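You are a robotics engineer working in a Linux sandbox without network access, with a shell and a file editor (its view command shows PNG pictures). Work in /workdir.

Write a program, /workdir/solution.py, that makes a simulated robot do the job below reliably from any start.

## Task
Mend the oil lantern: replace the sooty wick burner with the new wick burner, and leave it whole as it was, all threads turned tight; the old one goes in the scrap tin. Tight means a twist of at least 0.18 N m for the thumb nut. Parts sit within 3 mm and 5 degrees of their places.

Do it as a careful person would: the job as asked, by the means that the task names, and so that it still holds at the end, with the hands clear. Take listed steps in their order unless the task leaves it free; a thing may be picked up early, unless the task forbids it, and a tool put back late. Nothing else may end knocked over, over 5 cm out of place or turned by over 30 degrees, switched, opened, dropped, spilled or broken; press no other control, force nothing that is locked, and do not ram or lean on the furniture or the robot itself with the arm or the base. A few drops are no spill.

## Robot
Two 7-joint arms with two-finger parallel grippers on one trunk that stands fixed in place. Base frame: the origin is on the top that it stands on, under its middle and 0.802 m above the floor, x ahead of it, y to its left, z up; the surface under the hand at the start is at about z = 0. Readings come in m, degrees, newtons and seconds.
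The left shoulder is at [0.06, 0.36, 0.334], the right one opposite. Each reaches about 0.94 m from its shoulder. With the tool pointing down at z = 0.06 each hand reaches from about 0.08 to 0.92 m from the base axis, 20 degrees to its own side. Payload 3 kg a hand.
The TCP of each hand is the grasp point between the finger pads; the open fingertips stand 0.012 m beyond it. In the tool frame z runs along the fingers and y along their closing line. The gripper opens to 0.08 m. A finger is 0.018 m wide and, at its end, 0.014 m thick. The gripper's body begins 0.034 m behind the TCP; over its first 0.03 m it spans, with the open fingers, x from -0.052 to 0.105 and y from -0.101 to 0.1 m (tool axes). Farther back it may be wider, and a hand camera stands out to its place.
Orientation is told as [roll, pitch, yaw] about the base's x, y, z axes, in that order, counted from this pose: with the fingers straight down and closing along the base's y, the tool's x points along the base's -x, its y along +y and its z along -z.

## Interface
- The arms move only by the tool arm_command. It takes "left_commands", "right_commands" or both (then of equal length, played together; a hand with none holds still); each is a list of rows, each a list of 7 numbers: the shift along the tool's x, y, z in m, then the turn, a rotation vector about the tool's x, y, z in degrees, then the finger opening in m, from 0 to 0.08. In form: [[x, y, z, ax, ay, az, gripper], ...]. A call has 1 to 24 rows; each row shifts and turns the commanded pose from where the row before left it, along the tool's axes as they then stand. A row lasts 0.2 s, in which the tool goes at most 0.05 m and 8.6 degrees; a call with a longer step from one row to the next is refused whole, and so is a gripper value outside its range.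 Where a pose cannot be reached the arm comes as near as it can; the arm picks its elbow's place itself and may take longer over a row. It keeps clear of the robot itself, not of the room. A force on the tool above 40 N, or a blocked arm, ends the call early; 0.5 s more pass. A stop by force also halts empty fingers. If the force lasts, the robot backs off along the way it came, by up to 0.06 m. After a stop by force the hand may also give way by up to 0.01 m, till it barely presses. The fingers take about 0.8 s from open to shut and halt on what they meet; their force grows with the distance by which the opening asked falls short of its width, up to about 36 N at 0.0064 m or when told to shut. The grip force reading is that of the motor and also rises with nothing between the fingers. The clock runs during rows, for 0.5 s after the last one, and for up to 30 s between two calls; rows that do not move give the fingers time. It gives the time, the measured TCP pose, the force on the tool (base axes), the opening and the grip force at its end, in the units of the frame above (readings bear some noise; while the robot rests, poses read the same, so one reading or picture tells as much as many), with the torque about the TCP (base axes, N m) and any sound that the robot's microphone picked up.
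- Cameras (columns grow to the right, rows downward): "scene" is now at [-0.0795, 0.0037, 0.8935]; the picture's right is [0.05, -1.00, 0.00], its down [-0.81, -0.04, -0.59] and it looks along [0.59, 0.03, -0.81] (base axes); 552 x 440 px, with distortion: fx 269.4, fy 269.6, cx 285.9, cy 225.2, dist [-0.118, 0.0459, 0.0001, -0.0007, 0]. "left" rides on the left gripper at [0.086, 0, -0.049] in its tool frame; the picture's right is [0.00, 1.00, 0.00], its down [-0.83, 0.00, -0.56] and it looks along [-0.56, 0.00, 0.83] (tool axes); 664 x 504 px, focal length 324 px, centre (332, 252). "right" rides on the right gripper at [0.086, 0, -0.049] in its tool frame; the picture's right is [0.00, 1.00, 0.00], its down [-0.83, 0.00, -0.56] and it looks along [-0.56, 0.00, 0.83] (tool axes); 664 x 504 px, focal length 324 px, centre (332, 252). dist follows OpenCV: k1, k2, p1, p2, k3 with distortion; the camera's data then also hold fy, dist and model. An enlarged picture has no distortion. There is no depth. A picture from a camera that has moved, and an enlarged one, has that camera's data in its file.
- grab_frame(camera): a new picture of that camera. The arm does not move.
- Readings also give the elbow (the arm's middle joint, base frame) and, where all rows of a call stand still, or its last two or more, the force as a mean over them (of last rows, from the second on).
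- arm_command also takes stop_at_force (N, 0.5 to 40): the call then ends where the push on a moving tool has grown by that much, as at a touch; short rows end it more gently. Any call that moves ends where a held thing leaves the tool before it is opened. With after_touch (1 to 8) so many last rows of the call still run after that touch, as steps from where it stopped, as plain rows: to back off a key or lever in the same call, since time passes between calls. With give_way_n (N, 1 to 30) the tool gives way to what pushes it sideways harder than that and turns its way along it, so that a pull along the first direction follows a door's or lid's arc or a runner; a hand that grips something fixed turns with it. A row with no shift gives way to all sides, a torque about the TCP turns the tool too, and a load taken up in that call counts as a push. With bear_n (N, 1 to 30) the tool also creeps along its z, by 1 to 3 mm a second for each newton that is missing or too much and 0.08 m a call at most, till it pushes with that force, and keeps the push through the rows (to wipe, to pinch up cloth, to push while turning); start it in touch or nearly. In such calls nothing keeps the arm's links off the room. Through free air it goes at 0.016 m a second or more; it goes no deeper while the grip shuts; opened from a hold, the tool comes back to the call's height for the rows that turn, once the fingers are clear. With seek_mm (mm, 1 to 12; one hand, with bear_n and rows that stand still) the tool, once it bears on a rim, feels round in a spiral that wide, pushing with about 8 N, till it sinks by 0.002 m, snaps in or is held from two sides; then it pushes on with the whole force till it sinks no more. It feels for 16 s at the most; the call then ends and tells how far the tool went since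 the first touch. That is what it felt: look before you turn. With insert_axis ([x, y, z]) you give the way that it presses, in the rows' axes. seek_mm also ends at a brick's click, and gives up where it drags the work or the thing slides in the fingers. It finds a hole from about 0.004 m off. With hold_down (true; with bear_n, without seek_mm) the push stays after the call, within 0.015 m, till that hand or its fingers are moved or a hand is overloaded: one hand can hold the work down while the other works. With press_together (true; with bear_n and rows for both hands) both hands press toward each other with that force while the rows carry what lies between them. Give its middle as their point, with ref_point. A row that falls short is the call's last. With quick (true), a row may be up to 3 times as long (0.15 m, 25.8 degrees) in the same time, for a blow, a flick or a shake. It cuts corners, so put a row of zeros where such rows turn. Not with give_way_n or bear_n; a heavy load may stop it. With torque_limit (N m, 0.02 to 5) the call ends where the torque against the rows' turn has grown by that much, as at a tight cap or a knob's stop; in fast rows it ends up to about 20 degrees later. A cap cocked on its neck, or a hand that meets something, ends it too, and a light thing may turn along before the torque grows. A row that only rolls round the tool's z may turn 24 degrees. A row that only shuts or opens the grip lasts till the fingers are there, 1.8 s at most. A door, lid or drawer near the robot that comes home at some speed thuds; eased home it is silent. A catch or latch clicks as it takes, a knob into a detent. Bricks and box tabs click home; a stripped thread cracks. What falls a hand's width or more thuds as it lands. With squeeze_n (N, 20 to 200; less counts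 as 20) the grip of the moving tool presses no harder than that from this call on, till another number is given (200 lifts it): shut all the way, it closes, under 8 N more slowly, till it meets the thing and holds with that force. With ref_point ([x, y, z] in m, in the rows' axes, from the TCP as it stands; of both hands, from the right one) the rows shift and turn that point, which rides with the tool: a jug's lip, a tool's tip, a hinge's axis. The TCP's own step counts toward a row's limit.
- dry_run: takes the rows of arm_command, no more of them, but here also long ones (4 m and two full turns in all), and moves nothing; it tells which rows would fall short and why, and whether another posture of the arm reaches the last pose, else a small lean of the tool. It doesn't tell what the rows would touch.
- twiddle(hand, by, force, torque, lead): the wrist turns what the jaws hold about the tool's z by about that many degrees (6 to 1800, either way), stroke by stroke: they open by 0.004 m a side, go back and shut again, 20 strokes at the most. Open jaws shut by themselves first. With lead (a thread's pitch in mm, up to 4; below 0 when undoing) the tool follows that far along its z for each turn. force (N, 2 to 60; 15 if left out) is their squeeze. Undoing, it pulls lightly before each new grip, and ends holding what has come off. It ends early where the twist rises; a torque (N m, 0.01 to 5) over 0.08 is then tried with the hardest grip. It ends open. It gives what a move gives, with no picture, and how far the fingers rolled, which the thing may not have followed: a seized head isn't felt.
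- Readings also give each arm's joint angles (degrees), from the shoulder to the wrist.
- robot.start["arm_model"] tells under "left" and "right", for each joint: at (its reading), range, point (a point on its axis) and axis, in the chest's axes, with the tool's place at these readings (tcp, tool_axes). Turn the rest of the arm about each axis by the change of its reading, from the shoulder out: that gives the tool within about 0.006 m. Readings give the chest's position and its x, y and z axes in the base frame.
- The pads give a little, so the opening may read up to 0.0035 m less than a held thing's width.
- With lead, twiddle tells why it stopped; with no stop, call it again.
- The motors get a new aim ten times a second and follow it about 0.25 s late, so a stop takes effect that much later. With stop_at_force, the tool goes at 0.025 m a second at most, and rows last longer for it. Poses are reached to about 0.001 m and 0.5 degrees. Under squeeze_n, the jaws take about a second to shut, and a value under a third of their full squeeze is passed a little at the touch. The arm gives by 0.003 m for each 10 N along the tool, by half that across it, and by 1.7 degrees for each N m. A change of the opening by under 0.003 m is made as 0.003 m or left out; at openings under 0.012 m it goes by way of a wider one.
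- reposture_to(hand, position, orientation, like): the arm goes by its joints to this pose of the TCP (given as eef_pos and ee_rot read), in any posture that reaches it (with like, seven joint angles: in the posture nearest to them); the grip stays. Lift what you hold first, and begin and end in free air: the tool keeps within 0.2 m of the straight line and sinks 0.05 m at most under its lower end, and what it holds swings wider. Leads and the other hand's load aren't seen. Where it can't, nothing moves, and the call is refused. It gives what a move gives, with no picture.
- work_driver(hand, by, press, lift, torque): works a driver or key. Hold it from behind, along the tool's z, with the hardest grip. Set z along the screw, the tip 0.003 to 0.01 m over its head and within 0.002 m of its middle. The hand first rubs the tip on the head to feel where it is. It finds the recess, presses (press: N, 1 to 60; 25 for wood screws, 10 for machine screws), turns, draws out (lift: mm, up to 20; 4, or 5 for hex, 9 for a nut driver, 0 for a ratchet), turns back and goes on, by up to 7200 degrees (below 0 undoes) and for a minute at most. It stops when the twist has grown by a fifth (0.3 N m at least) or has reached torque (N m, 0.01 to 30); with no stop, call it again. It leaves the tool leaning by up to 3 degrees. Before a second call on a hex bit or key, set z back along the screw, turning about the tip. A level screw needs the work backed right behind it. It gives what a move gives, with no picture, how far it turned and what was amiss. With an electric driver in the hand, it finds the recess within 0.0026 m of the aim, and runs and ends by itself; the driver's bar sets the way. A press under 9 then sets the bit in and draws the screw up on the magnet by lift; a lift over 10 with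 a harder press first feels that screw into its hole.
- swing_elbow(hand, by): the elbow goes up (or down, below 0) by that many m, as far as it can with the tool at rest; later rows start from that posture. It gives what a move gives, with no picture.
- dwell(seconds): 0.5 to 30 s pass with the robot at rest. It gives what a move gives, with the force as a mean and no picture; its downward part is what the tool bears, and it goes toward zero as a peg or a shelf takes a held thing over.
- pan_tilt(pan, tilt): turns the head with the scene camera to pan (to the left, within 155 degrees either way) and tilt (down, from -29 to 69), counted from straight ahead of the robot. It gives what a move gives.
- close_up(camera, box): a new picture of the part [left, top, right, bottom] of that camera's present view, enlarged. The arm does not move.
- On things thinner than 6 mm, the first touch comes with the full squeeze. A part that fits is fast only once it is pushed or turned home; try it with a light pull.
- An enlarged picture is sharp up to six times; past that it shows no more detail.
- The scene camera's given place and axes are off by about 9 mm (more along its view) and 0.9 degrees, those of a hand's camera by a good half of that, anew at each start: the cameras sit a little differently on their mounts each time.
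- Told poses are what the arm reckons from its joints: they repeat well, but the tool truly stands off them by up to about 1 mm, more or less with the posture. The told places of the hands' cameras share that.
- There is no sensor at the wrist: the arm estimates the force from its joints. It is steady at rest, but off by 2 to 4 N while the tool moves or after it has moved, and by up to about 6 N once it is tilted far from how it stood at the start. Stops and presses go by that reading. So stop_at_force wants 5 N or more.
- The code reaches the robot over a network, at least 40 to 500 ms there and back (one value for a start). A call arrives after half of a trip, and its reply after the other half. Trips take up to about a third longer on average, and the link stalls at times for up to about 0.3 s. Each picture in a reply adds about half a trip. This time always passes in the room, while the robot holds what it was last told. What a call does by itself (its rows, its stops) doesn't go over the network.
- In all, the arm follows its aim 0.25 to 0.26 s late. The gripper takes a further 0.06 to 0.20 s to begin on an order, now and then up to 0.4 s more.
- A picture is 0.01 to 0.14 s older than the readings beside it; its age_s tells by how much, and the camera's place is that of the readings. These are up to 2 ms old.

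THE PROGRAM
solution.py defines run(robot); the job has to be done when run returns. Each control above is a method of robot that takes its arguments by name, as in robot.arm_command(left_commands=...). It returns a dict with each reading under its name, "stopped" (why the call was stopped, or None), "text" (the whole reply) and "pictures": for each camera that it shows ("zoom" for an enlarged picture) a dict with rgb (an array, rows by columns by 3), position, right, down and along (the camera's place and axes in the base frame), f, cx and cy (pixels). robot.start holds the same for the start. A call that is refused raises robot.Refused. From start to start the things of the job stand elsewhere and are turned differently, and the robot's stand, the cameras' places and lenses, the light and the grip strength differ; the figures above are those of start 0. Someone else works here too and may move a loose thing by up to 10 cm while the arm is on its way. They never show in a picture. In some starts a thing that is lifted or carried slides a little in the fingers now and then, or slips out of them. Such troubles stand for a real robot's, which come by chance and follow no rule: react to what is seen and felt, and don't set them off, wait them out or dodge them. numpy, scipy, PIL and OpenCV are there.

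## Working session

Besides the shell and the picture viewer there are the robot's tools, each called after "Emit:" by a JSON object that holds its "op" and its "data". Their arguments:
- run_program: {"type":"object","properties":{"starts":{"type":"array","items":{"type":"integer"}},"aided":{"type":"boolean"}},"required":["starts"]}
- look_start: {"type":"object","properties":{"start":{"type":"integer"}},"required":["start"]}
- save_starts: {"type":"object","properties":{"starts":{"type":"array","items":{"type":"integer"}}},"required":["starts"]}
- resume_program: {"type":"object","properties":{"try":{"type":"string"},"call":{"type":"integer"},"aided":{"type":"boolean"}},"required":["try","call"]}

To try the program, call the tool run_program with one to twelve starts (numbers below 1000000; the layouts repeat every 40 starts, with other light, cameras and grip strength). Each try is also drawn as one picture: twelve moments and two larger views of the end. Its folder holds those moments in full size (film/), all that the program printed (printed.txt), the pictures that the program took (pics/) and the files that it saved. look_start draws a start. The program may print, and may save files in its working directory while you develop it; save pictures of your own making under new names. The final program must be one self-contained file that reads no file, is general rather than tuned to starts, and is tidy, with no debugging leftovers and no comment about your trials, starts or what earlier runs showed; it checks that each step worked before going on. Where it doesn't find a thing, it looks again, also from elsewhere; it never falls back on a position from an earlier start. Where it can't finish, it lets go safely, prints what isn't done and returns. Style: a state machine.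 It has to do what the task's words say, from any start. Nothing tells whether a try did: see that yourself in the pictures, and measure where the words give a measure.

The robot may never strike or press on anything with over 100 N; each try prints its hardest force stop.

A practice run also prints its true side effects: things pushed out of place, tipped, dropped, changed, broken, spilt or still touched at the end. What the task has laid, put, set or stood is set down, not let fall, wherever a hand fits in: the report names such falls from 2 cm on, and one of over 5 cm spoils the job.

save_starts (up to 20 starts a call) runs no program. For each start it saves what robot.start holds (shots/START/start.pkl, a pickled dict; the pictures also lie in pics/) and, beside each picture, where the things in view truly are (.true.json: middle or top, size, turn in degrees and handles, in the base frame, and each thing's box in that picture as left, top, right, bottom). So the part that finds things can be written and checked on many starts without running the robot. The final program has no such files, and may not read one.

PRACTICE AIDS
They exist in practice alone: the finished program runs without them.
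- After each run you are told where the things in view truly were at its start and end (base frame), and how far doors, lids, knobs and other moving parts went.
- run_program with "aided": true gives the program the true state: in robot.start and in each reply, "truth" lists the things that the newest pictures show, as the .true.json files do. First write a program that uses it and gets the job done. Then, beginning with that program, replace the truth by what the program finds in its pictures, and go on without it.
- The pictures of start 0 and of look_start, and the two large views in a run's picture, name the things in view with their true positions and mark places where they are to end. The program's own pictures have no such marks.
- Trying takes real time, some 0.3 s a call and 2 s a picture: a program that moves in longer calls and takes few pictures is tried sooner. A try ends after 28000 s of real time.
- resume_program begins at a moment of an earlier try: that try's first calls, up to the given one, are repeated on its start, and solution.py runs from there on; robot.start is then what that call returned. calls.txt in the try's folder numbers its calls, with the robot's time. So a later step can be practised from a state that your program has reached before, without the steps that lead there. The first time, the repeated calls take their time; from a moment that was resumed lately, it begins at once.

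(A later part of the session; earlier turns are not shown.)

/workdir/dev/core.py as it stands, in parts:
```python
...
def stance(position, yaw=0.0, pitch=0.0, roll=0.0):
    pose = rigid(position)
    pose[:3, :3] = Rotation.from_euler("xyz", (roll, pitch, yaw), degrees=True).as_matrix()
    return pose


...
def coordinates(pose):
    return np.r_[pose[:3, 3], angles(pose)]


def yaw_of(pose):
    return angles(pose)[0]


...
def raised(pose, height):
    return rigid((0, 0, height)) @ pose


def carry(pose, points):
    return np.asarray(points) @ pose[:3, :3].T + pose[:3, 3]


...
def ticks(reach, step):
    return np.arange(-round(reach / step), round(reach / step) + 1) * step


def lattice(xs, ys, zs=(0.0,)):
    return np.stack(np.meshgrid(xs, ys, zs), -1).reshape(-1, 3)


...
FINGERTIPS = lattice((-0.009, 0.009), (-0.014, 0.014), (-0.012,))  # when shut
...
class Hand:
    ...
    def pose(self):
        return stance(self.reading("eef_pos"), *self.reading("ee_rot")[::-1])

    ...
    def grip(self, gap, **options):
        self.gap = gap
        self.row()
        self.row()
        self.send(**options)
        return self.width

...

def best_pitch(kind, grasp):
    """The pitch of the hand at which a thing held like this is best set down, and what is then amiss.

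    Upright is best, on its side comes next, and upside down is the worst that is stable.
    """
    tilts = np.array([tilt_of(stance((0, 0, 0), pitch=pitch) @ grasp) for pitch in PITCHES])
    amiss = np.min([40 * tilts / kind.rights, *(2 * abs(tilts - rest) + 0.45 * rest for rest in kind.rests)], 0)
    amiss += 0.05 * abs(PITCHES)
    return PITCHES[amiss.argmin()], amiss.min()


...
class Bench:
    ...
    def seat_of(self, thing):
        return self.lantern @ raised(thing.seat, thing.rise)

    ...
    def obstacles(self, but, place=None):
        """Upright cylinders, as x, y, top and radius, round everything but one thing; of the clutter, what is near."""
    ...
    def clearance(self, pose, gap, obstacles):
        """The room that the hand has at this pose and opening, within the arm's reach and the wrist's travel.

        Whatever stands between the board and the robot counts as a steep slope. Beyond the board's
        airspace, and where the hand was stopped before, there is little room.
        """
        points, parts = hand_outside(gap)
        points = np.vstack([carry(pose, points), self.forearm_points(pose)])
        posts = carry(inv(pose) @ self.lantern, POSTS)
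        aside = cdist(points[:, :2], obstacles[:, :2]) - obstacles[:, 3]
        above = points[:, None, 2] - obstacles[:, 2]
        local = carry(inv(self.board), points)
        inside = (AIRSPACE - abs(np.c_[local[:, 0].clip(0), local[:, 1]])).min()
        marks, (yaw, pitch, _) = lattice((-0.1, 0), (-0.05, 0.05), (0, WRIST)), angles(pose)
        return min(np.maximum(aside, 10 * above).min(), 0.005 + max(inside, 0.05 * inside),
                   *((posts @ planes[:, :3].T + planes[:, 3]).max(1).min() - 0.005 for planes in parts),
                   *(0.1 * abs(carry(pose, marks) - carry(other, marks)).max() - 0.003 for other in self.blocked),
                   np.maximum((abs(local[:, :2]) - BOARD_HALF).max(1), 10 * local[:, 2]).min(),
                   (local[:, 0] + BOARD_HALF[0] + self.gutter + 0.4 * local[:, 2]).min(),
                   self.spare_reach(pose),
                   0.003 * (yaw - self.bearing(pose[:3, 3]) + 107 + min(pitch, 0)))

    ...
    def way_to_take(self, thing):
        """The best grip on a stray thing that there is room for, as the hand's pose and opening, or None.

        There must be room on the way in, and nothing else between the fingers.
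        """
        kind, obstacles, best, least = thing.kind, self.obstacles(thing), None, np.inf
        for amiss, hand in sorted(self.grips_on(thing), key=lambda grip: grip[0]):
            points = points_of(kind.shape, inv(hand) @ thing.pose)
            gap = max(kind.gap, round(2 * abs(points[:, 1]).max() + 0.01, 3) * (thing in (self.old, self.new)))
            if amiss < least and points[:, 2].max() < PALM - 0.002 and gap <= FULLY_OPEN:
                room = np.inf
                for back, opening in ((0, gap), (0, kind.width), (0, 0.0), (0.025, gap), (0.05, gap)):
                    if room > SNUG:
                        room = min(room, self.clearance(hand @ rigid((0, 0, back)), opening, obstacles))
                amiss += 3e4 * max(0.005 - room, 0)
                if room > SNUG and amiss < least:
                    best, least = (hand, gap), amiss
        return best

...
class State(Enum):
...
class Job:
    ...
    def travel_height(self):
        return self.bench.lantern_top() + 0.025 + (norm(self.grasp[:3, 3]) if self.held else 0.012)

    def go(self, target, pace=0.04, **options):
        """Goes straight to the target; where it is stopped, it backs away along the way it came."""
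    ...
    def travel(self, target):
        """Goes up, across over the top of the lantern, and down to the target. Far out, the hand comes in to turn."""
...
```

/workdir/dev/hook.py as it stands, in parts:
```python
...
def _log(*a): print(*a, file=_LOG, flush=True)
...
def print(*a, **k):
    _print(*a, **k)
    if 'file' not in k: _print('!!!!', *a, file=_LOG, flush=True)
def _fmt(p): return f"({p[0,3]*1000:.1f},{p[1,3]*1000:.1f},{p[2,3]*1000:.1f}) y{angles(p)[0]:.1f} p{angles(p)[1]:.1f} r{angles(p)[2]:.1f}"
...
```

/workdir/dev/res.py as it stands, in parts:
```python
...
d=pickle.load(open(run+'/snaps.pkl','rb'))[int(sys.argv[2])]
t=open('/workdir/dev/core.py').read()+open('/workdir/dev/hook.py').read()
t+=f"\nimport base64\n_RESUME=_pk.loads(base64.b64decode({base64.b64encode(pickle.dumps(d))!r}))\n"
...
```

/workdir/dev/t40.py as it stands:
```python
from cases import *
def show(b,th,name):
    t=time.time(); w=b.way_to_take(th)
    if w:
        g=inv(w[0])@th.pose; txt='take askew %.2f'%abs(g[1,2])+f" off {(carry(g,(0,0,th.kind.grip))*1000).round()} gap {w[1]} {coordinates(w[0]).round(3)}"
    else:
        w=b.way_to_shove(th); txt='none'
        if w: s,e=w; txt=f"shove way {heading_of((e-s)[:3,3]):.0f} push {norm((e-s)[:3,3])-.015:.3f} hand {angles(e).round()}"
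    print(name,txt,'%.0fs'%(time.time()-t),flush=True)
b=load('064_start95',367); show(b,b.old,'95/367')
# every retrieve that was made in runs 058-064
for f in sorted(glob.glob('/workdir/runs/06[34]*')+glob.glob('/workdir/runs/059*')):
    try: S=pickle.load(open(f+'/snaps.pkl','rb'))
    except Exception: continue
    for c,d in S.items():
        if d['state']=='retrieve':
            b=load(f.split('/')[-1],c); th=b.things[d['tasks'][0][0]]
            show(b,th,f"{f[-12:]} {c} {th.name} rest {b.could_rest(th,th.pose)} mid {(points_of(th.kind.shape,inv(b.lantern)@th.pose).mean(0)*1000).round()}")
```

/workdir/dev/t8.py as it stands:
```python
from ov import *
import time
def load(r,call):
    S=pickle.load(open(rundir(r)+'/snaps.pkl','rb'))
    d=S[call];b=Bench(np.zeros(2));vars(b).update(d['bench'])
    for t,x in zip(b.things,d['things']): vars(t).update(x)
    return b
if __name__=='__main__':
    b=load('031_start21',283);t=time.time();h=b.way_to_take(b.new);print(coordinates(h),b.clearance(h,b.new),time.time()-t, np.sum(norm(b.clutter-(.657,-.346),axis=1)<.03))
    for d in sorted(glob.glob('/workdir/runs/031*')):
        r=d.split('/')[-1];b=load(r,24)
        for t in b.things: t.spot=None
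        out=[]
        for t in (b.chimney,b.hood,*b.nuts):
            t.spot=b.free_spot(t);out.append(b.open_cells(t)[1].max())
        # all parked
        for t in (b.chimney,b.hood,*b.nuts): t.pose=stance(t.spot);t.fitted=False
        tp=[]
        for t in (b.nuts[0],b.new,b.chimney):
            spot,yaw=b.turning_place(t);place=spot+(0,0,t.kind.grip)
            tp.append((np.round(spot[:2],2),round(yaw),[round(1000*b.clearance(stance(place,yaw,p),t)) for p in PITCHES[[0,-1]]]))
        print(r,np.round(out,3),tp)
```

```bash
cd /workdir/dev; python3 - <<'EOF'
from cases import *
b=load('064_start95',367); print(coordinates(b.tin)); print(coordinates(b.old.pose))
near=b.clutter[norm(b.clutter-b.old.pose[:2,3],axis=1)<0.05]; print(len(near))
EOF
grep -n "tin(" ../runs/064_start95/log.txt | sed -e 's/.*\(#[0-9]*\) T.*tin/\1 tin/' | awk '{k=$2 $3; if(k!=l) print; l=k}'; grep -n "take_stock" ../runs/064_start95/log.txt | cut -c1-200
```

```text
[ 0.651  0.17   0.01  89.376  0.     0.   ]
[ 0.668  0.084  0.026 91.161  0.414 89.07 ]
70
#11 tin(651,167,10 y90)
#392 tin(619,-74,10 y17 t54)
32:    [4] take_stock.fit [5, 7, 9] (637.5,-163.6,10.0) y0.4 p0.0 r0.0 q0.62 0.0s
33:    [5] take_stock.search [5, 7, 9, 11, 13, 15, 17, 19, 21, 23] (650.7,170.1,10.0) y89.4 p0.0 r0.0 q0.62 10.1s
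34:    [6] take_stock.search [5, 7, 9, 11, 13, 15, 17, 19, 21, 23] (766.1,-219.2,10.0) y0.0 p0.0 r0.0 q0.65 2.2s
```

```bash
cd /workdir; python3 - <<'EOF'
p='dev/core.py'; s=open(p).read()
def rep(a,b):
    global s
    assert s.count(a)==1,(a,s.count(a)); s=s.replace(a,b)
rep('''                room = np.inf
                for back, opening in ((0, gap), (0, kind.width), (0, 0.0), (0.025, gap), (0.05, gap)):
''','''                swept = lattice(ticks(0.009, 0.0045), ticks(gap / 2 + 0.012, 0.003), FINGERTIPS[:1, 2])
                room = room_among(carry(hand, swept), obstacles)
                for back, opening in ((0, gap), (0, kind.width), (0.025, gap), (0.05, gap)):
''')
rep('''        aside = cdist(points[:, :2], obstacles[:, :2]) - obstacles[:, 3]
        above = points[:, None, 2] - obstacles[:, 2]
''','')
rep("return min(np.maximum(aside, 10 * above).min(), 0.005","return min(room_among(points, obstacles), 0.005")
rep('''def best_pitch(kind, grasp):
''','''def room_among(points, cylinders):
    """How far the points keep from upright cylinders. Heights are known best, so they count tenfold."""
    aside = cdist(points[:, :2], cylinders[:, :2]) - cylinders[:, 3]
    return np.maximum(aside, 10 * (points[:, 2:] - cylinders[:, 2])).min()


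def best_pitch(kind, grasp):
''')
open(p,'w').write(s)
EOF
cd dev; timeout 560 python3 t40.py
```

```text
95/367 take askew 1.00 off [ 0.  0. -1.] gap 0.057 [ 0.692  0.084  0.027 91.168  0.     0.   ] 11s
059_start104 284 sooty burner rest True mid [ 6. -2. 68.] take askew 0.07 off [3. 1. 0.] gap 0.048 [ 0.736 -0.222  0.078 22.374  0.     0.   ] 34s
059_start104 305 sooty burner rest True mid [  3. -26.  64.] take askew 0.00 off [-4.  8. -2.] gap 0.058 [  0.755  -0.245   0.075 -40.31   24.     -0.   ] 11s
059_start104 329 sooty burner rest True mid [ 2.  8. 67.] take askew 0.54 off [7. 5. 0.] gap 0.052 [ 0.733 -0.224  0.077 90.715  0.     0.   ] 18s
059_start104 350 sooty burner rest True mid [ 7.  1. 66.] take askew 0.47 off [ 8. -5. -0.] gap 0.05 [ 0.733 -0.225  0.077 94.29   0.     0.   ] 14s
059_start104 494 sooty burner rest True mid [-41.  13.  59.] take askew 0.24 off [  3.  18. -12.] gap 0.079 [  0.692  -0.251   0.077 -50.698 -33.      0.   ] 17s
059_start104 545 sooty burner rest True mid [-1. 43. 63.] take askew 0.16 off [-0.  0.  0.] gap 0.048 [ 0.707 -0.201  0.074 68.51   0.     0.   ] 2s
059_start107 284 sooty burner rest True mid [-4.  6. 68.] take askew 0.36 off [-0.  7. -0.] gap 0.054 [ 0.537 -0.079  0.079 94.82   0.     0.   ] 49s
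059_start107 306 sooty burner rest True mid [-4. 24. 64.] take askew 0.13 off [  0. -16.   0.] gap 0.074 [  0.523  -0.056   0.074 -35.199 -24.      0.   ] 33s
059_start110 351 sooty burner rest True mid [-21.  14.  64.] take askew 0.13 off [ -7.   1. -10.] gap 0.048 [ 0.692 -0.101  0.083 26.847 15.     0.   ] 21s
059_start110 373 sooty burner rest True mid [-4.  3. 64.] take askew 0.00 off [-5. -0. -1.] gap 0.048 [ 0.706 -0.094  0.074 17.376  0.     0.   ] 10s
059_start113 280 sooty burner rest True mid [-9. -6. 65.] take askew 0.01 off [-0. 16.  0.] gap 0.074 [  0.604  -0.047   0.074 132.153   0.      0.   ] 21s
059_start113 302 sooty burner rest True mid [ 7. -2. 68.] take askew 0.11 off [4. 1. 0.] gap 0.048 [ 0.581 -0.049  0.078 83.694  0.     0.   ] 21s
063_start117 127 first thumb nut rest True mid [-48.  13. 158.] take askew 0.71 off [ 1. -0. -4.] gap 0.036 [  0.634  -0.074   0.172 -36.402   7.      0.   ] 1s
063_start117 161 first thumb nut rest True mid [-267. -305.   12.] take askew 0.00 off [ 3.  0. -3.] gap 0.036 [ 0.632 -0.461  0.026 74.689 45.     0.   ] 0s
/064_start83 280 sooty burner rest True mid [-20.  53.  56.] take askew 0.26 off [-0. -0. -1.] gap 0.048 [  0.614  -0.105   0.067 -24.011  -7.      0.   ] 1s
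/064_start83 323 sooty burner rest True mid [-42. 267.   6.] take askew 1.00 off [-0.  0. -1.] gap 0.057 [  0.404  -0.064   0.017 180.506 -24.      0.   ] 6s
/064_start83 348 sooty burner rest True mid [-5. 23. 64.] take askew 0.00 off [ 4. -8. -1.] gap 0.058 [ 0.639 -0.102  0.075 72.847  0.     0.   ] 1s
/064_start83 414 new burner rest True mid [ 63. 168.  16.] take askew 0.26 off [ -5.  -3. -12.] gap 0.048 [  0.536   0.002   0.035 -44.213  24.     -0.   ] 2s
/064_start83 437 new burner rest True mid [-355. -182.   15.] take askew 0.00 off [-0.  0. -1.] gap 0.048 [  0.744  -0.493   0.026 -26.954 -33.      0.   ] 1s
/064_start86 300 sooty burner rest True mid [137. 293.   5.] take askew 0.99 off [ 1.  0. -1.] gap 0.059 [ 0.365  0.084  0.016 -2.12  33.     0.   ] 5s
/064_start86 325 sooty burner rest True mid [ -4. -24.  64.] take askew 0.13 off [-0. 16. -1.] gap 0.077 [ 0.682 -0.091  0.074 80.553  0.     0.   ] 1s
/064_start86 341 sooty burner rest True mid [-24. -38.  59.] take askew 0.12 off [ 2. -0. -8.] gap 0.048 [ 0.678 -0.111  0.077 74.017 15.     0.   ] 1s
/064_start86 366 sooty burner rest True mid [ 6. 24. 64.] take askew 0.25 off [ 3. -1. -2.] gap 0.05 [  0.614  -0.073   0.074  -9.051 -33.     -0.   ] 3s
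/064_start86 404 sooty burner rest True mid [-72. 202.  15.] take askew 0.00 off [ 0. -0. -2.] gap 0.048 [  0.435  -0.133   0.027 -13.566  15.      0.   ] 1s
/064_start86 466 new burner rest True mid [-86. 174.  15.] take askew 0.11 off [ 0. -0. -2.] gap 0.048 [ 0.46  -0.151  0.026  8.121 15.     0.   ] 1s
/064_start86 488 new burner rest True mid [-363.  -38.   14.] take askew 0.00 off [-0. -0. -1.] gap 0.048 [  0.641  -0.448   0.025 -20.791 -24.      0.   ] 1s
/064_start86 548 new burner rest False mid [-5.  4. 54.] take askew 0.00 off [-6.  0. -8.] gap 0.048 [ 0.642 -0.084  0.072 44.161  0.     0.   ] 4s
/064_start86 576 new burner rest True mid [-134.  266.    6.] take askew 0.87 off [-2. -4. -2.] gap 0.068 [ 0.366 -0.184  0.017 -3.989 33.     0.   ] 8s
/064_start86 598 new burner rest True mid [-364.   38.   15.] take askew 0.00 off [-5. -0.  2.] gap 0.048 [  0.57   -0.443   0.026 -24.594 -33.      0.   ] 1s
/064_start86 617 new burner rest True mid [-356.   67.   16.] take askew 0.00 off [-0.  0. -1.] gap 0.048 [  0.538  -0.431   0.027 -24.888 -24.     -0.   ] 1s
/064_start93 325 sooty burner rest True mid [-86. 159.  16.] take askew 0.00 off [ 0. -0. -1.] gap 0.048 [ 0.468 -0.248  0.027 52.458  0.     0.   ] 1s
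/064_start93 363 sooty burner rest True mid [  31. -202.   15.] take askew 0.00 off [-0.  0. -2.] gap 0.048 [ 0.737  0.021  0.026 34.683 -7.     0.   ] 1s
/064_start93 387 sooty burner rest True mid [-19.  14.  64.] take askew 0.26 off [  5. -15.  -1.] gap 0.077 [  0.568  -0.106   0.075 -22.535   0.      0.   ] 11s
/064_start93 414 sooty burner rest True mid [  1. -43.  64.] take askew 0.09 off [ 0. -0. -0.] gap 0.048 [ 0.608 -0.078  0.074 30.447  7.     0.   ] 1s
/064_start93 476 new burner rest True mid [  41. -172.   16.] take askew 0.00 off [-0. -0. -1.] gap 0.048 [ 0.706  0.017  0.027 33.742  0.     0.   ] 1s
/064_start93 499 new burner rest True mid [-431.  116.   15.] take askew 0.00 off [-1.  0. -1.] gap 0.048 [  0.661  -0.534   0.026 -59.454 -33.      0.   ] 1s
/064_start93 548 new burner rest True mid [ 13. -43.  58.] take askew 0.00 off [-1.  0. -1.] gap 0.048 [  0.604  -0.067   0.069 222.645 -33.      0.   ] 1s
/064_start95 128 first thumb nut rest True mid [ -55. -137.    8.] take askew 0.00 off [0. 0. 0.] gap 0.036 [  0.705  -0.13    0.027 -37.429  15.      0.   ] 0s
/064_start95 322 sooty burner rest True mid [ 112. -140.   16.] take askew 0.00 off [ 0. -0. -1.] gap 0.048 [ 0.673  0.04   0.027 56.926  0.     0.   ] 1s
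/064_start95 367 sooty burner rest True mid [ 153. -167.   16.] take askew 1.00 off [ 0.  0. -1.] gap 0.057 [ 0.692  0.084  0.027 91.168  0.     0.   ] 7s
```

```bash
cd /workdir/dev; cat res.py; echo ----; cat x14.py; echo ---; cat mk.sh ex.sh
```

```text
# res.py run call [extra.py]: build a solution.py that goes on from the snapshot at that call
import sys,glob,pickle,base64,py_compile
run=sorted(glob.glob(f'/workdir/runs/{sys.argv[1]}*'))[0]
d=pickle.load(open(run+'/snaps.pkl','rb'))[int(sys.argv[2])]
t=open('/workdir/dev/core.py').read()+open('/workdir/dev/hook.py').read()
t+=f"\nimport base64\n_RESUME=_pk.loads(base64.b64decode({base64.b64encode(pickle.dumps(d))!r}))\n"
if len(sys.argv)>3: t+=open(sys.argv[3]).read()
open('/workdir/solution.py','w').write(t);py_compile.compile('/workdir/solution.py',doraise=True);print('built',d['state'])
----

def _first(s, state): return State.HUNT
_td = Job.task_done
def _td2(s):
    r = _td(s); return State.WITHDRAW
Job.task_done = _td2
MAX_VISITS = 8
---
#!/bin/sh
cd /workdir/dev && cat core.py hook.py > ../solution.py && python3 -m py_compile ../solution.py && echo built
#!/bin/sh
cd /workdir/dev && cat core.py hook.py $1 > ../solution.py && python3 -m py_compile ../solution.py && echo built
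```

```bash
cd /workdir/dev; python3 res.py 064_start95 367 x14.py
```

```text
built retrieve
```

Emit:
{"op": "resume_program", "data": {"try": "064_start95", "call": 367, "aided": true}}

```text
start 95: the program ran to its end; ended at 950 s after 34 calls; force stops 0; side effects: none; picture: runs/065_start95/film.png
truly, at the start (base frame, m): lantern base middle [0.561, -0.101, 0.088], turned 100.0 degrees; new wick burner middle [0.766, -0.219, 0.033], turned -172.0 degrees; glass chimney middle [0.561, -0.101, 0.1], turned 100.0 degrees; lantern hood middle [0.561, -0.101, 0.17], turned 100.0 degrees; thumb nut middle [0.57, -0.152, 0.163], turned 100.0 degrees; thumb nut middle [0.552, -0.05, 0.163], turned 100.0 degrees; sooty wick burner middle [0.561, -0.101, 0.073], turned 100.0 degrees; scrap tin top [0.651, 0.167, 0.014], turned 90.0 degrees; scrap tin middle [0.651, 0.167, 0.025], turned 90.0 degrees; grey work board middle [0.637, -0.163, 0.01], turned 90.0 degrees
truly, at the end (base frame, m): lantern base middle [0.56, -0.1, 0.088], turned 102.0 degrees; new wick burner middle [0.766, -0.219, 0.033], turned -172.0 degrees; glass chimney middle [0.563, -0.294, 0.06], turned 32.0 degrees; lantern hood middle [0.605, -0.444, 0.029], turned 81.0 degrees; thumb nut middle [0.746, -0.538, 0.018], turned 143.0 degrees; thumb nut middle [0.752, -0.123, 0.018], turned 94.0 degrees; sooty wick burner middle [0.657, 0.168, 0.029], turned -179.0 degrees; scrap tin top [0.651, 0.167, 0.014], turned 90.0 degrees
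```

```bash
cd /workdir/dev; python3 story.py 065 200; ls x*.py; for f in x9.py x10.py x11.py x12.py; do echo "== $f"; cat $f; done
```

```text
065_start95 (691,84,26 t90 h2) retri#9 scrap#17 (656,168,29 t91 h-89)
x1.py
x12.py
x13.py
x14.py
x15.py
x16.py
x2.py
x3.py
x4.py
x5.py
x6.py
x7.py
== x9.py
== x10.py
== x11.py
== x12.py

def _first(s, state):
    b = s.bench
    b.lantern = stance((0.583, -0.046, LEVEL), yaw_of(b.lantern) + 3)
    b.chimney.pose = stance((0.536, -0.281, LEVEL)); b.hood.pose = stance((0.586, -0.431, LEVEL), 82)
    b.nuts[0].pose = stance((0.736, -0.172, LEVEL)); b.nuts[1].pose = stance((0.756, -0.252, LEVEL))
    b.old.pose, b.old.fitted, b.old.astray, b.old.fell = b.seat_of(b.old), False, True, True
    s.hand.aim, s.hand.gap = s.hand.pose, b.old.kind.gap
    s.lantern_lost = True
    return State.NEXT_TASK
_td = Job.task_done
def _td2(s):
    r = _td(s); return State.WITHDRAW
Job.task_done = _td2
cat: x9.py: No such file or directory
cat: x10.py: No such file or directory
cat: x11.py: No such file or directory
```

```bash
cd /workdir/dev; for f in x1.py x2.py x3.py x4.py x5.py x6.py x7.py x13.py x15.py; do echo "== $f"; head -30 $f | cut -c1-200; done
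```

```text
== x1.py

def run(robot):
    r=_Proxy(robot); h=Hand(r,'right'); h.gap=0.0
    base=h.pose.copy(); base[2,3]=0.155
    for d in ((0,0),(1.5,0),(0,1.5),(-1.5,-1),(1,-2),(-3,0),(0,0)):
        h.move(rigid((d[0]/1000,d[1]/1000,0))@base,0.003)
        h.press(0.016,5)
        if h.pose[2,3]>0.146:
            for _ in range(2): h.row()
            h.send(bear_n=6,seek_mm=4)
            _log('   ',[l for l in h.reply['text'].split('\n') if not l.startswith(('chest', 'head', 'left', 'right', 'time'))])
            h.aim=h.pose
        r.grab_frame(camera='right')
        h.move(raised(h.aim,0.155-h.aim[2,3]),0.003)
== x2.py

def run(robot):
    r=_Proxy(robot); h=Hand(r,'right'); h.gap=0.0
    base=stance((0.5718,-0.1266,0.185),154.3); hits=[]
    h.move(base,0.002)
    for i in range(-3,4):
        for j in range(-3,4):
            if i*i+j*j>10: continue
            d=np.array((i,j*(-1)**i,0))*0.0006
            h.row_to(raised(h.aim,0.185-h.aim[2,3])); h.row(); h.row_to(rigid(d)@base); h.row(); h.send()
            p0=h.pose[:3,3].copy()
            h.press(0.008,5); z1=h.pose[2,3]
            h.press(h.aim[2,3]-0.177,5)
            _log('PECK',np.round((p0-base[:3,3])[:2]*1000,1),np.round((h.pose-base)[:2,3]*1000,1),round(z1*1000,1),round(h.pose[2,3]*1000,1))
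            if h.pose[2,3]<0.180: hits.append(h.pose[:2,3].copy())
        r.grab_frame(camera='right')
    c=np.mean(hits[-6:],0)
    for k in range(12):
        h.move(raised(h.aim,0.185-h.aim[2,3]),0.003); h.move(stance((*c+0.0003*unit(k*137)*(k>0),0.185),154.3))
        h.press(0.008,5); h.press(h.aim[2,3]-0.177,5)
        if h.pose[2,3]<0.180: break
    def yawL():
        return [t['yaw'] for t in r.grab_frame(camera='right')['truth'] if t['name']=='lantern base'][0]
    y0=yawL(); z=0.178
    for k in range(32):
        if k: h.grip(0.0)
        if k<20: h.roll(-90); h.send(torque_limit=0.3)
        else:
            for _ in range(6):
                h.roll(-15,7.5); h.send()
== x3.py
def run(robot):
    j=Job(_Proxy(robot)); h=j.hand
    h.move(stance((0.55,-0.53,0.3)))
    h.grip(0.025)
    for yaw,pitches in ((0,(-20,-28,-35,-42)),(170,(40,50,58,66,75))):
        h.move(stance((0.62,-0.53,0.2),yaw/2)); h.move(stance((0.62,-0.53,0.2),yaw))
        for p in pitches:
            try:
                h.move(stance((0.62,-0.53,0.1),yaw,p))
                h.move(stance((0.62,-0.53,0.07),yaw,p),stop_at_force=8)
                for k in range(4):
                    if h.press(0.03,7): break
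                print(yaw,p,'h',round((h.pose[2,3]-LEVEL)*1000,1),h.reading('ft_force'),h.reading('wrist_torque'),h.reading('joint angles'),h.reply['stopped'] and h.reply['stopped'][:60])
                h.move(raised(h.aim,0.04))
            except Exception as e: print(yaw,p,e)
    h.move(raised(h.aim,0.1))
== x4.py

def run(robot):
    job = Job(_Proxy(robot)); h = job.hand; b = job.bench
    Hand(robot, "left").move(stance(IDLE_PLACE))
    def J(tag): print(tag, np.round(h.reading('joint angles')), h.reading('elbow'), _fmt(h.pose), h.reply['time_s'])
    for mode, place in (('swing', (0.64, -0.13, 0)), ('swing', (0.45, -0.05, 0)), ('re', (0.45, -0.05, 0)), ('re', (0.64, -0.13, 0))):
        place = np.array(place)
        for k in range(5):
            for side in (-70, 40, 150):
                yaw = b.bearing(place) + side - 15 * (k % 3)
                h.move(b.leaning(np.r_[place[:2] - 0.06 * unit(yaw), 0.26], yaw))
        J('drifted')
        if mode == 'swing':
            h.reply = robot.swing_elbow(hand='right', by=0.3); J('swung'); print(h.reply['text'][-200:])
        else:
            j = h.reading('joint angles'); bear = b.bearing(h.pose[:3, 3])
            like = [bear, 10, 0, j[3], 0, 55, bear - yaw_of(h.pose)]
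            h.reply = robot.reposture_to(hand='right', position=list(h.reading('eef_pos')), orientation=list(h.reading('ee_rot')), like=[float(x) for x in like]); J('repostured'); print(h.reply['text'
        h.aim = h.pose
        h.move(raised(h.aim, 0.01)); J('moved')
== x5.py
from t8 import *
b=load('040_start58',390);thing=b.old;pose=thing.pose;kind=thing.kind;obs=b.obstacles(thing)
for sh in (-0.006,0,0.005):
  place=grip_point(kind,pose)+sh*pose[:3,2]
  for gap in (0.04,0.048,0.06):
    out=[]
    for yaw in b.within_wrist(place, heading_of(pose[:3, 2]) + np.arange(0, 180, 10)):
        askew=abs(unit(yaw + 90) @ pose[:2, 2])
        for pitch in LEANS:
            hand=stance(place,yaw,pitch); g=inv(hand)@pose
            need=abs(points_of(kind.shape,g)[abs(points_of(kind.shape,g)[:,0])<0.01][:,1]).max()
            room=min(b.clearance(hand @ rigid((0, 0, back)), gap, obs) for back in (0, 0.025, 0.05))
            if room>-0.002 and need<gap/2-0.002: out.append((round(askew,2),round(yaw),pitch,round(room*1000)))
    print(sh,gap,sorted(out)[:6])
== x6.py

_td = Job.task_done
def _td2(s):
    r = _td(s); return State.WITHDRAW
Job.task_done = _td2
== x7.py

_td = Job.task_done
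def _td2(s):
    r = _td(s); return State.WITHDRAW
Job.task_done = _td2
== x13.py

# test: the held burner is dropped on the lantern again and again
_DROPS = [6]; _rng = None
_scrap = Job.scrap
def _scrap2(s):
    global _rng
    if _rng is None: _rng = np.random.default_rng(int(s.bench.lantern[0, 3] * 1e4) + 1)
    if not _DROPS[0]: return _scrap(s)
    _DROPS[0] -= 1; s.visits.clear(); s.setbacks = 0; s.bench.blocked = []; s.doubtful = []
    b, th = s.bench, s.held
    yaw = b.seat_yaw(th); c = b.lantern[:3, 3]
    low = (s.hand.aim[2, 3] - lowest(th.kind.shape, stance(s.hand.aim[:3, 3], yaw) @ s.grasp))
    if _rng.uniform() < 0.5:
        target = stance((c[0], c[1], 0.0603 + low + _rng.uniform(0.004, 0.02)), yaw) @ rigid((_rng.choice([-1, 1]) * 0.005, 0, 0))
    else:
        target = stance((*(c[:2] + _rng.uniform(0.004, 0.016) * unit(_rng.uniform(0, 360))), 0.14), _rng.choice(b.within_wrist(c, [_rng.uniform(0, 180)])))
    s.travel(raised(target, max(0.2 - target[2, 3], 0))); s.go(target, 0.01, stop_at_force=8)
    s.hand.grip(0.06); s.hand.move(raised(s.hand.aim, 0.2 - s.hand.aim[2, 3])); s.hand.grip(0.0)
    _log('TESTDROP', _fmt(target))
    s.held, th.pose, th.astray, th.fell = None, target @ s.grasp, True, True
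    return State.NEXT_TASK
Job.scrap = _scrap2
_td = Job.task_done
def _td2(s):
    last = s.tasks[0].thing is s.bench.old
    r = _td(s); return State.WITHDRAW if last else r
Job.task_done = _td2
== x15.py

# test: a nut is put next to the lantern, and counts as out of reach while the hood is on
_TODO = {('first thumb nut', 'park'), ('second thumb nut', 'fit')}; _FORCE = [False]
def _lay(name):
    f = getattr(Job, name)
    def g(s):
        th, b = s.held, s.bench
        if (th.name, name) not in _TODO: return f(s)
        _TODO.discard((th.name, name))
        best = None
        for a in np.arange(0, 360, 20):
            spot = b.lantern[:3, 3] + np.r_[0.1 * unit(a), 0]; yaw = b.best_yaw(spot, th)
            room = b.clearance(raised(stance(spot, yaw), NUT.grip), NUT.gap, b.obstacles(th, spot))
            if best is None or room > best[0]: best = room, spot, yaw
        s.set_down(s.holding_at(rigid(best[1]), best[2]), LEVEL)
        _log('TESTDROP', best); th.astray = True; _FORCE[0] = True
        return State.NEXT_TASK
    setattr(Job, name, g)
_lay('park'); _lay('fit')
def _block(name, value):
    f = getattr(Bench, name)
    def g(b, th):
        if not b.hood.fitted: _FORCE[0] = False
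        return value if _FORCE[0] and th.kind is NUT else f(b, th)
    setattr(Bench, name, g)
_block('way_to_take', None); _block('way_to_shove', None); _block('stands_free', False)
```

```bash
cd /workdir/dev; cat > x17.py <<'EOF'

# test: nuts, hood and chimney are let fall once each, somewhere between the lantern and their spots
_rng = None; _TODO = None
def _dropper(name):
    f = getattr(Job, name)
    def g(s):
        global _rng, _TODO
        b, th = s.bench, s.held
        if _rng is None:
            _rng = np.random.default_rng(int(b.lantern[0, 3] * 1e4) + 5)
            _TODO = {(t.name, _rng.choice(['park', 'fit'])) for t in (*b.nuts, b.hood, b.chimney)}
        if (th.name, name) not in _TODO: return f(s)
        _TODO.discard((th.name, name))
        a, c = b.seat_of(th)[:3, 3], th.spot
        share = _rng.uniform(0.05, 0.6); xy = (a + share * (c - a))[:2]
        s.travel(stance((*xy, s.travel_height()), yaw_of(s.hand.aim)))
        if norm(xy - b.lantern[:2, 3]) > 0.17: s.go(raised(s.hand.aim, -0.04), 0.01, stop_at_force=8)
        pose = s.hand.pose @ s.grasp
        s.hand.grip(min(th.kind.gap + 0.01, 0.08)); s.hand.grip(0.0)
        _log('TESTDROP', _fmt(pose))
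        s.held, th.pose, th.astray, th.fell = None, pose, True, True
        return State.NEXT_TASK
    setattr(Job, name, g)
_dropper('park'); _dropper('fit')
EOF
sh ex.sh x17.py
```

```text
built
```

Emit:
{"op": "run_program", "data": {"starts": [119,120,121,122,123,124,125,126], "aided": true}}

```text
start 119: the program ran to its end; ended at 1715 s after 917 calls; force stops 0; side effects: none; picture: runs/066_start119/film.png
truly, at the start (base frame, m): lantern base middle [0.71, -0.132, 0.088], turned 81.0 degrees; new wick burner middle [0.581, -0.143, 0.033], turned -165.0 degrees; glass chimney middle [0.71, -0.132, 0.1], turned 81.0 degrees; lantern hood middle [0.71, -0.132, 0.17], turned 81.0 degrees; thumb nut middle [0.701, -0.183, 0.163], turned 81.0 degrees; thumb nut middle [0.718, -0.081, 0.163], turned 81.0 degrees; sooty wick burner middle [0.71, -0.132, 0.073], turned 81.0 degrees; scrap tin top [0.655, 0.182, 0.014], turned 90.0 degrees; scrap tin middle [0.655, 0.182, 0.025], turned 90.0 degrees; lantern leaflet middle [0.311, -0.084, 0.133], turned 90.0 degrees
truly, at the end (base frame, m): lantern base middle [0.71, -0.137, 0.088], turned 82.0 degrees; new wick burner middle [0.709, -0.137, 0.073], turned -141.0 degrees; glass chimney middle [0.71, -0.137, 0.1], turned 112.0 degrees; lantern hood middle [0.71, -0.137, 0.17], turned -98.0 degrees; thumb nut middle [0.703, -0.188, 0.163], turned 39.0 degrees; thumb nut middle [0.717, -0.085, 0.163], turned 91.0 degrees; sooty wick burner middle [0.66, 0.187, 0.037], turned 37.0 degrees; scrap tin top [0.655, 0.182, 0.014], turned 90.0 degrees; lantern leaflet middle [0.311, -0.084, 0.133], turned 90.0 degrees
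APPROACH: the chimney does not stand where it should
The lantern is mended.

start 120: the program ran to its end; ended at 1936 s after 920 calls; force stops 0; side effects: none; picture: runs/066_start120/film.png
truly, at the start (base frame, m): lantern base middle [0.559, -0.218, 0.088], turned 117.0 degrees; new wick burner middle [0.59, -0.05, 0.033], turned -142.0 degrees; glass chimney middle [0.559, -0.218, 0.1], turned 117.0 degrees; lantern hood middle [0.559, -0.218, 0.17], turned 117.0 degrees; thumb nut middle [0.583, -0.264, 0.163], turned 117.0 degrees; thumb nut middle [0.535, -0.172, 0.163], turned 117.0 degrees; sooty wick burner middle [0.559, -0.218, 0.073], turned 117.0 degrees; scrap tin top [0.647, 0.228, 0.014], turned 90.0 degrees; grey work board middle [0.632, -0.102, 0.01], turned 90.0 degrees; scrap tin middle [0.647, 0.228, 0.025], turned 90.0 degrees; tea towel middle [0.302, -0.529, 0.023], its own corners [[0.409, -0.539, 0.003], [0.346, -0.436, 0.004], [0.346, -0.5, 0.061], [0.174, -0.684, 0.008]], 23% lying open
truly, at the end (base frame, m): lantern base middle [0.56, -0.21, 0.088], turned 113.0 degrees; new wick burner middle [0.56, -0.21, 0.073], turned 142.0 degrees; glass chimney middle [0.561, -0.21, 0.1], turned 97.0 degrees; lantern hood middle [0.56, -0.211, 0.17], turned 114.0 degrees; thumb nut middle [0.581, -0.258, 0.163], turned 68.0 degrees; thumb nut middle [0.54, -0.162, 0.163], turned -167.0 degrees; sooty wick burner middle [0.654, 0.235, 0.037], turned 146.0 degrees; scrap tin top [0.647, 0.229, 0.014], turned 90.0 degrees; lantern leaflet middle [0.286, -0.114, 0.133], turned 102.0 degrees
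RETRIEVE: the hand was stopped on its way
APPROACH: the new burner does not stand where it should
The lantern is mended.

start 121: the program ran to its end; ended at 1822 s after 891 calls; force stops 0; side effects: none; picture: runs/066_start121/film.png
truly, at the start (base frame, m): lantern base middle [0.691, -0.18, 0.088], turned 62.0 degrees; new wick burner middle [0.713, -0.441, 0.033], turned 78.0 degrees; glass chimney middle [0.691, -0.18, 0.1], turned 62.0 degrees; lantern hood middle [0.691, -0.18, 0.17], turned 62.0 degrees; thumb nut middle [0.667, -0.226, 0.163], turned 62.0 degrees; thumb nut middle [0.716, -0.134, 0.163], turned 62.0 degrees; sooty wick burner middle [0.691, -0.18, 0.073], turned 62.0 degrees; scrap tin top [0.657, 0.163, 0.014], turned 89.0 degrees; scrap tin middle [0.657, 0.163, 0.025], turned 89.0 degrees; lantern leaflet middle [0.301, -0.24, 0.133], turned 98.0 degrees; grey work board middle [0.639, -0.166, 0.01], turned 89.0 degrees
truly, at the end (base frame, m): lantern base middle [0.69, -0.18, 0.088], turned 58.0 degrees; new wick burner middle [0.69, -0.18, 0.073], turned 158.0 degrees; glass chimney middle [0.69, -0.179, 0.1], turned 101.0 degrees; lantern hood middle [0.69, -0.18, 0.17], turned -121.0 degrees; thumb nut middle [0.663, -0.224, 0.163], turned 159.0 degrees; thumb nut middle [0.717, -0.136, 0.163], turned 63.0 degrees; sooty wick burner middle [0.662, 0.169, 0.037], turned 35.0 degrees; scrap tin top [0.657, 0.164, 0.014], turned 89.0 degrees; lantern leaflet middle [0.301, -0.24, 0.133], turned 98.0 degrees
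RETRIEVE: the hand was stopped on its way
The lantern is mended.

start 122: the program ran to its end; ended at 1786 s after 863 calls; force stops 0; side effects: none; picture: runs/066_start122/film.png
truly, at the start (base frame, m): lantern base middle [0.734, -0.133, 0.088], turned 72.0 degrees; new wick burner middle [0.595, -0.326, 0.033], turned 41.0 degrees; glass chimney middle [0.734, -0.133, 0.1], turned 72.0 degrees; lantern hood middle [0.734, -0.133, 0.17], turned 72.0 degrees; thumb nut middle [0.718, -0.182, 0.163], turned 72.0 degrees; thumb nut middle [0.75, -0.083, 0.163], turned 72.0 degrees; sooty wick burner middle [0.734, -0.133, 0.073], turned 72.0 degrees; scrap tin top [0.655, 0.21, 0.014], turned 90.0 degrees; scrap tin middle [0.655, 0.21, 0.025], turned 90.0 degrees; grey work board middle [0.64, -0.12, 0.01], turned 90.0 degrees; lantern leaflet middle [0.334, -0.122, 0.133], turned 88.0 degrees; tea towel middle [0.302, -0.529, 0.023], its own corners [[0.409, -0.539, 0.003], [0.346, -0.436, 0.004], [0.346, -0.5, 0.061], [0.174, -0.684, 0.008]], 23% lying open
truly, at the end (base frame, m): lantern base middle [0.73, -0.125, 0.088], turned 70.0 degrees; new wick burner middle [0.731, -0.125, 0.073], turned 73.0 degrees; glass chimney middle [0.731, -0.125, 0.1], turned 94.0 degrees; lantern hood middle [0.731, -0.125, 0.17], turned 70.0 degrees; thumb nut middle [0.713, -0.174, 0.163], turned 73.0 degrees; thumb nut middle [0.748, -0.076, 0.163], turned 78.0 degrees; sooty wick burner middle [0.662, 0.218, 0.037], turned 37.0 degrees; scrap tin top [0.655, 0.21, 0.014], turned 90.0 degrees; lantern leaflet middle [0.334, -0.122, 0.133], turned 88.0 degrees
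The lantern is mended.

start 123: the program ran to its end; ended at 2366 s after 1081 calls; force stops 0; side effects: none; picture: runs/066_start123/film.png
truly, at the start (base frame, m): lantern base middle [0.676, -0.103, 0.088], turned 74.0 degrees; new wick burner middle [0.756, -0.332, 0.033], turned 176.0 degrees; glass chimney middle [0.676, -0.103, 0.1], turned 74.0 degrees; lantern hood middle [0.676, -0.103, 0.17], turned 74.0 degrees; thumb nut middle [0.661, -0.153, 0.163], turned 74.0 degrees; thumb nut middle [0.69, -0.053, 0.163], turned 74.0 degrees; sooty wick burner middle [0.676, -0.103, 0.073], turned 74.0 degrees; scrap tin top [0.647, 0.211, 0.014], turned 91.0 degrees; scrap tin middle [0.647, 0.211, 0.025], turned 91.0 degrees; grey work board middle [0.635, -0.119, 0.01], turned 91.0 degrees; lantern leaflet middle [0.299, -0.169, 0.133], turned 92.0 degrees
truly, at the end (base frame, m): lantern base middle [0.671, -0.101, 0.088], turned 73.0 degrees; new wick burner middle [0.672, -0.1, 0.073], turned -166.0 degrees; glass chimney middle [0.672, -0.1, 0.1], turned -76.0 degrees; lantern hood middle [0.671, -0.1, 0.17], turned 73.0 degrees; thumb nut middle [0.656, -0.15, 0.163], turned 8.0 degrees; thumb nut middle [0.687, -0.051, 0.163], turned 139.0 degrees; sooty wick burner middle [0.654, 0.215, 0.037], turned 38.0 degrees; scrap tin top [0.647, 0.211, 0.014], turned 91.0 degrees; lantern leaflet middle [0.299, -0.169, 0.133], turned 92.0 degrees
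RETRIEVE: the fingers did not close on the second thumb nut
STAND_UP: the hand was stopped on its way
TAKE_OFF: the chimney slipped out of the fingers
FIT: the new burner slipped out of the fingers
APPROACH: the chimney does not stand where it should
FIT: the first thumb nut slipped out of the fingers
The lantern is mended.

start 124: the program ran to its end; ended at 1821 s after 880 calls; force stops 0; side effects: none; picture: runs/066_start124/film.png
truly, at the start (base frame, m): lantern base middle [0.553, -0.078, 0.088], turned 109.0 degrees; new wick burner middle [0.712, -0.188, 0.033], turned 153.0 degrees; glass chimney middle [0.553, -0.078, 0.1], turned 109.0 degrees; lantern hood middle [0.553, -0.078, 0.17], turned 109.0 degrees; thumb nut middle [0.57, -0.128, 0.163], turned 109.0 degrees; thumb nut middle [0.536, -0.029, 0.163], turned 109.0 degrees; sooty wick burner middle [0.553, -0.078, 0.073], turned 109.0 degrees; scrap tin top [0.597, 0.16, 0.014], turned 90.0 degrees; scrap tin middle [0.597, 0.16, 0.025], turned 90.0 degrees; lantern leaflet middle [0.25, -0.123, 0.133], turned 82.0 degrees; grey work board middle [0.583, -0.17, 0.01], turned 90.0 degrees
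truly, at the end (base frame, m): lantern base middle [0.559, -0.074, 0.088], turned 111.0 degrees; new wick burner middle [0.559, -0.074, 0.073], turned -116.0 degrees; glass chimney middle [0.558, -0.074, 0.1], turned 99.0 degrees; lantern hood middle [0.559, -0.075, 0.17], turned 111.0 degrees; thumb nut middle [0.577, -0.123, 0.163], turned 50.0 degrees; thumb nut middle [0.54, -0.025, 0.163], turned 11.0 degrees; sooty wick burner middle [0.598, 0.161, 0.037], turned 35.0 degrees; scrap tin top [0.598, 0.16, 0.014], turned 90.0 degrees; lantern leaflet middle [0.25, -0.123, 0.133], turned 82.0 degrees
RETRIEVE: the fingers did not close on the second thumb nut
The lantern is mended.

start 125: the program ran to its end; ended at 1997 s after 964 calls; force stops 0; side effects: none; picture: runs/066_start125/film.png
truly, at the start (base frame, m): lantern base middle [0.559, -0.052, 0.088], turned 107.0 degrees; new wick burner middle [0.639, -0.433, 0.033], turned -135.0 degrees; glass chimney middle [0.559, -0.052, 0.1], turned 107.0 degrees; lantern hood middle [0.559, -0.052, 0.17], turned 107.0 degrees; thumb nut middle [0.575, -0.101, 0.163], turned 107.0 degrees; thumb nut middle [0.543, -0.002, 0.163], turned 107.0 degrees; sooty wick burner middle [0.559, -0.052, 0.073], turned 107.0 degrees; scrap tin top [0.607, 0.178, 0.014], turned 90.0 degrees; grey work board middle [0.59, -0.152, 0.01], turned 90.0 degrees; scrap tin middle [0.607, 0.178, 0.025], turned 90.0 degrees; lantern leaflet middle [0.269, -0.105, 0.133], turned 87.0 degrees
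truly, at the end (base frame, m): lantern base middle [0.568, -0.041, 0.088], turned 98.0 degrees; new wick burner middle [0.568, -0.04, 0.073], turned -25.0 degrees; glass chimney middle [0.569, -0.04, 0.1], turned 2.0 degrees; lantern hood middle [0.569, -0.04, 0.17], turned 98.0 degrees; thumb nut middle [0.575, -0.092, 0.163], turned -35.0 degrees; thumb nut middle [0.561, 0.011, 0.163], turned -72.0 degrees; sooty wick burner middle [0.61, 0.181, 0.037], turned 35.0 degrees; scrap tin top [0.608, 0.178, 0.014], turned 90.0 degrees; lantern leaflet middle [0.269, -0.105, 0.133], turned 87.0 degrees
The lantern is mended.

start 126: the program ran to its end; ended at 2037 s after 964 calls; force stops 0; side effects: none; picture: runs/066_start126/film.png
truly, at the start (base frame, m): lantern base middle [0.647, -0.085, 0.088], turned 82.0 degrees; new wick burner middle [0.505, -0.101, 0.033], turned 61.0 degrees; glass chimney middle [0.647, -0.085, 0.1], turned 82.0 degrees; lantern hood middle [0.647, -0.085, 0.17], turned 82.0 degrees; thumb nut middle [0.64, -0.137, 0.163], turned 82.0 degrees; thumb nut middle [0.655, -0.034, 0.163], turned 82.0 degrees; sooty wick burner middle [0.647, -0.085, 0.073], turned 82.0 degrees; scrap tin top [0.6, 0.229, 0.014], turned 90.0 degrees; scrap tin middle [0.6, 0.229, 0.025], turned 90.0 degrees; grey work board middle [0.585, -0.101, 0.01], turned 90.0 degrees; lantern leaflet middle [0.251, -0.051, 0.133], turned 88.0 degrees
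truly, at the end (base frame, m): lantern base middle [0.647, -0.081, 0.088], turned 77.0 degrees; new wick burner middle [0.648, -0.082, 0.073], turned 131.0 degrees; glass chimney middle [0.648, -0.081, 0.1], turned 62.0 degrees; lantern hood middle [0.648, -0.081, 0.17], turned 77.0 degrees; thumb nut middle [0.636, -0.132, 0.163], turned -129.0 degrees; thumb nut middle [0.659, -0.031, 0.163], turned -138.0 degrees; sooty wick burner middle [0.604, 0.235, 0.037], turned 40.0 degrees; scrap tin top [0.6, 0.23, 0.014], turned 90.0 degrees
APPROACH: the new burner does not stand where it should
APPROACH: the first thumb nut does not stand where it should
The lantern is mended.
```

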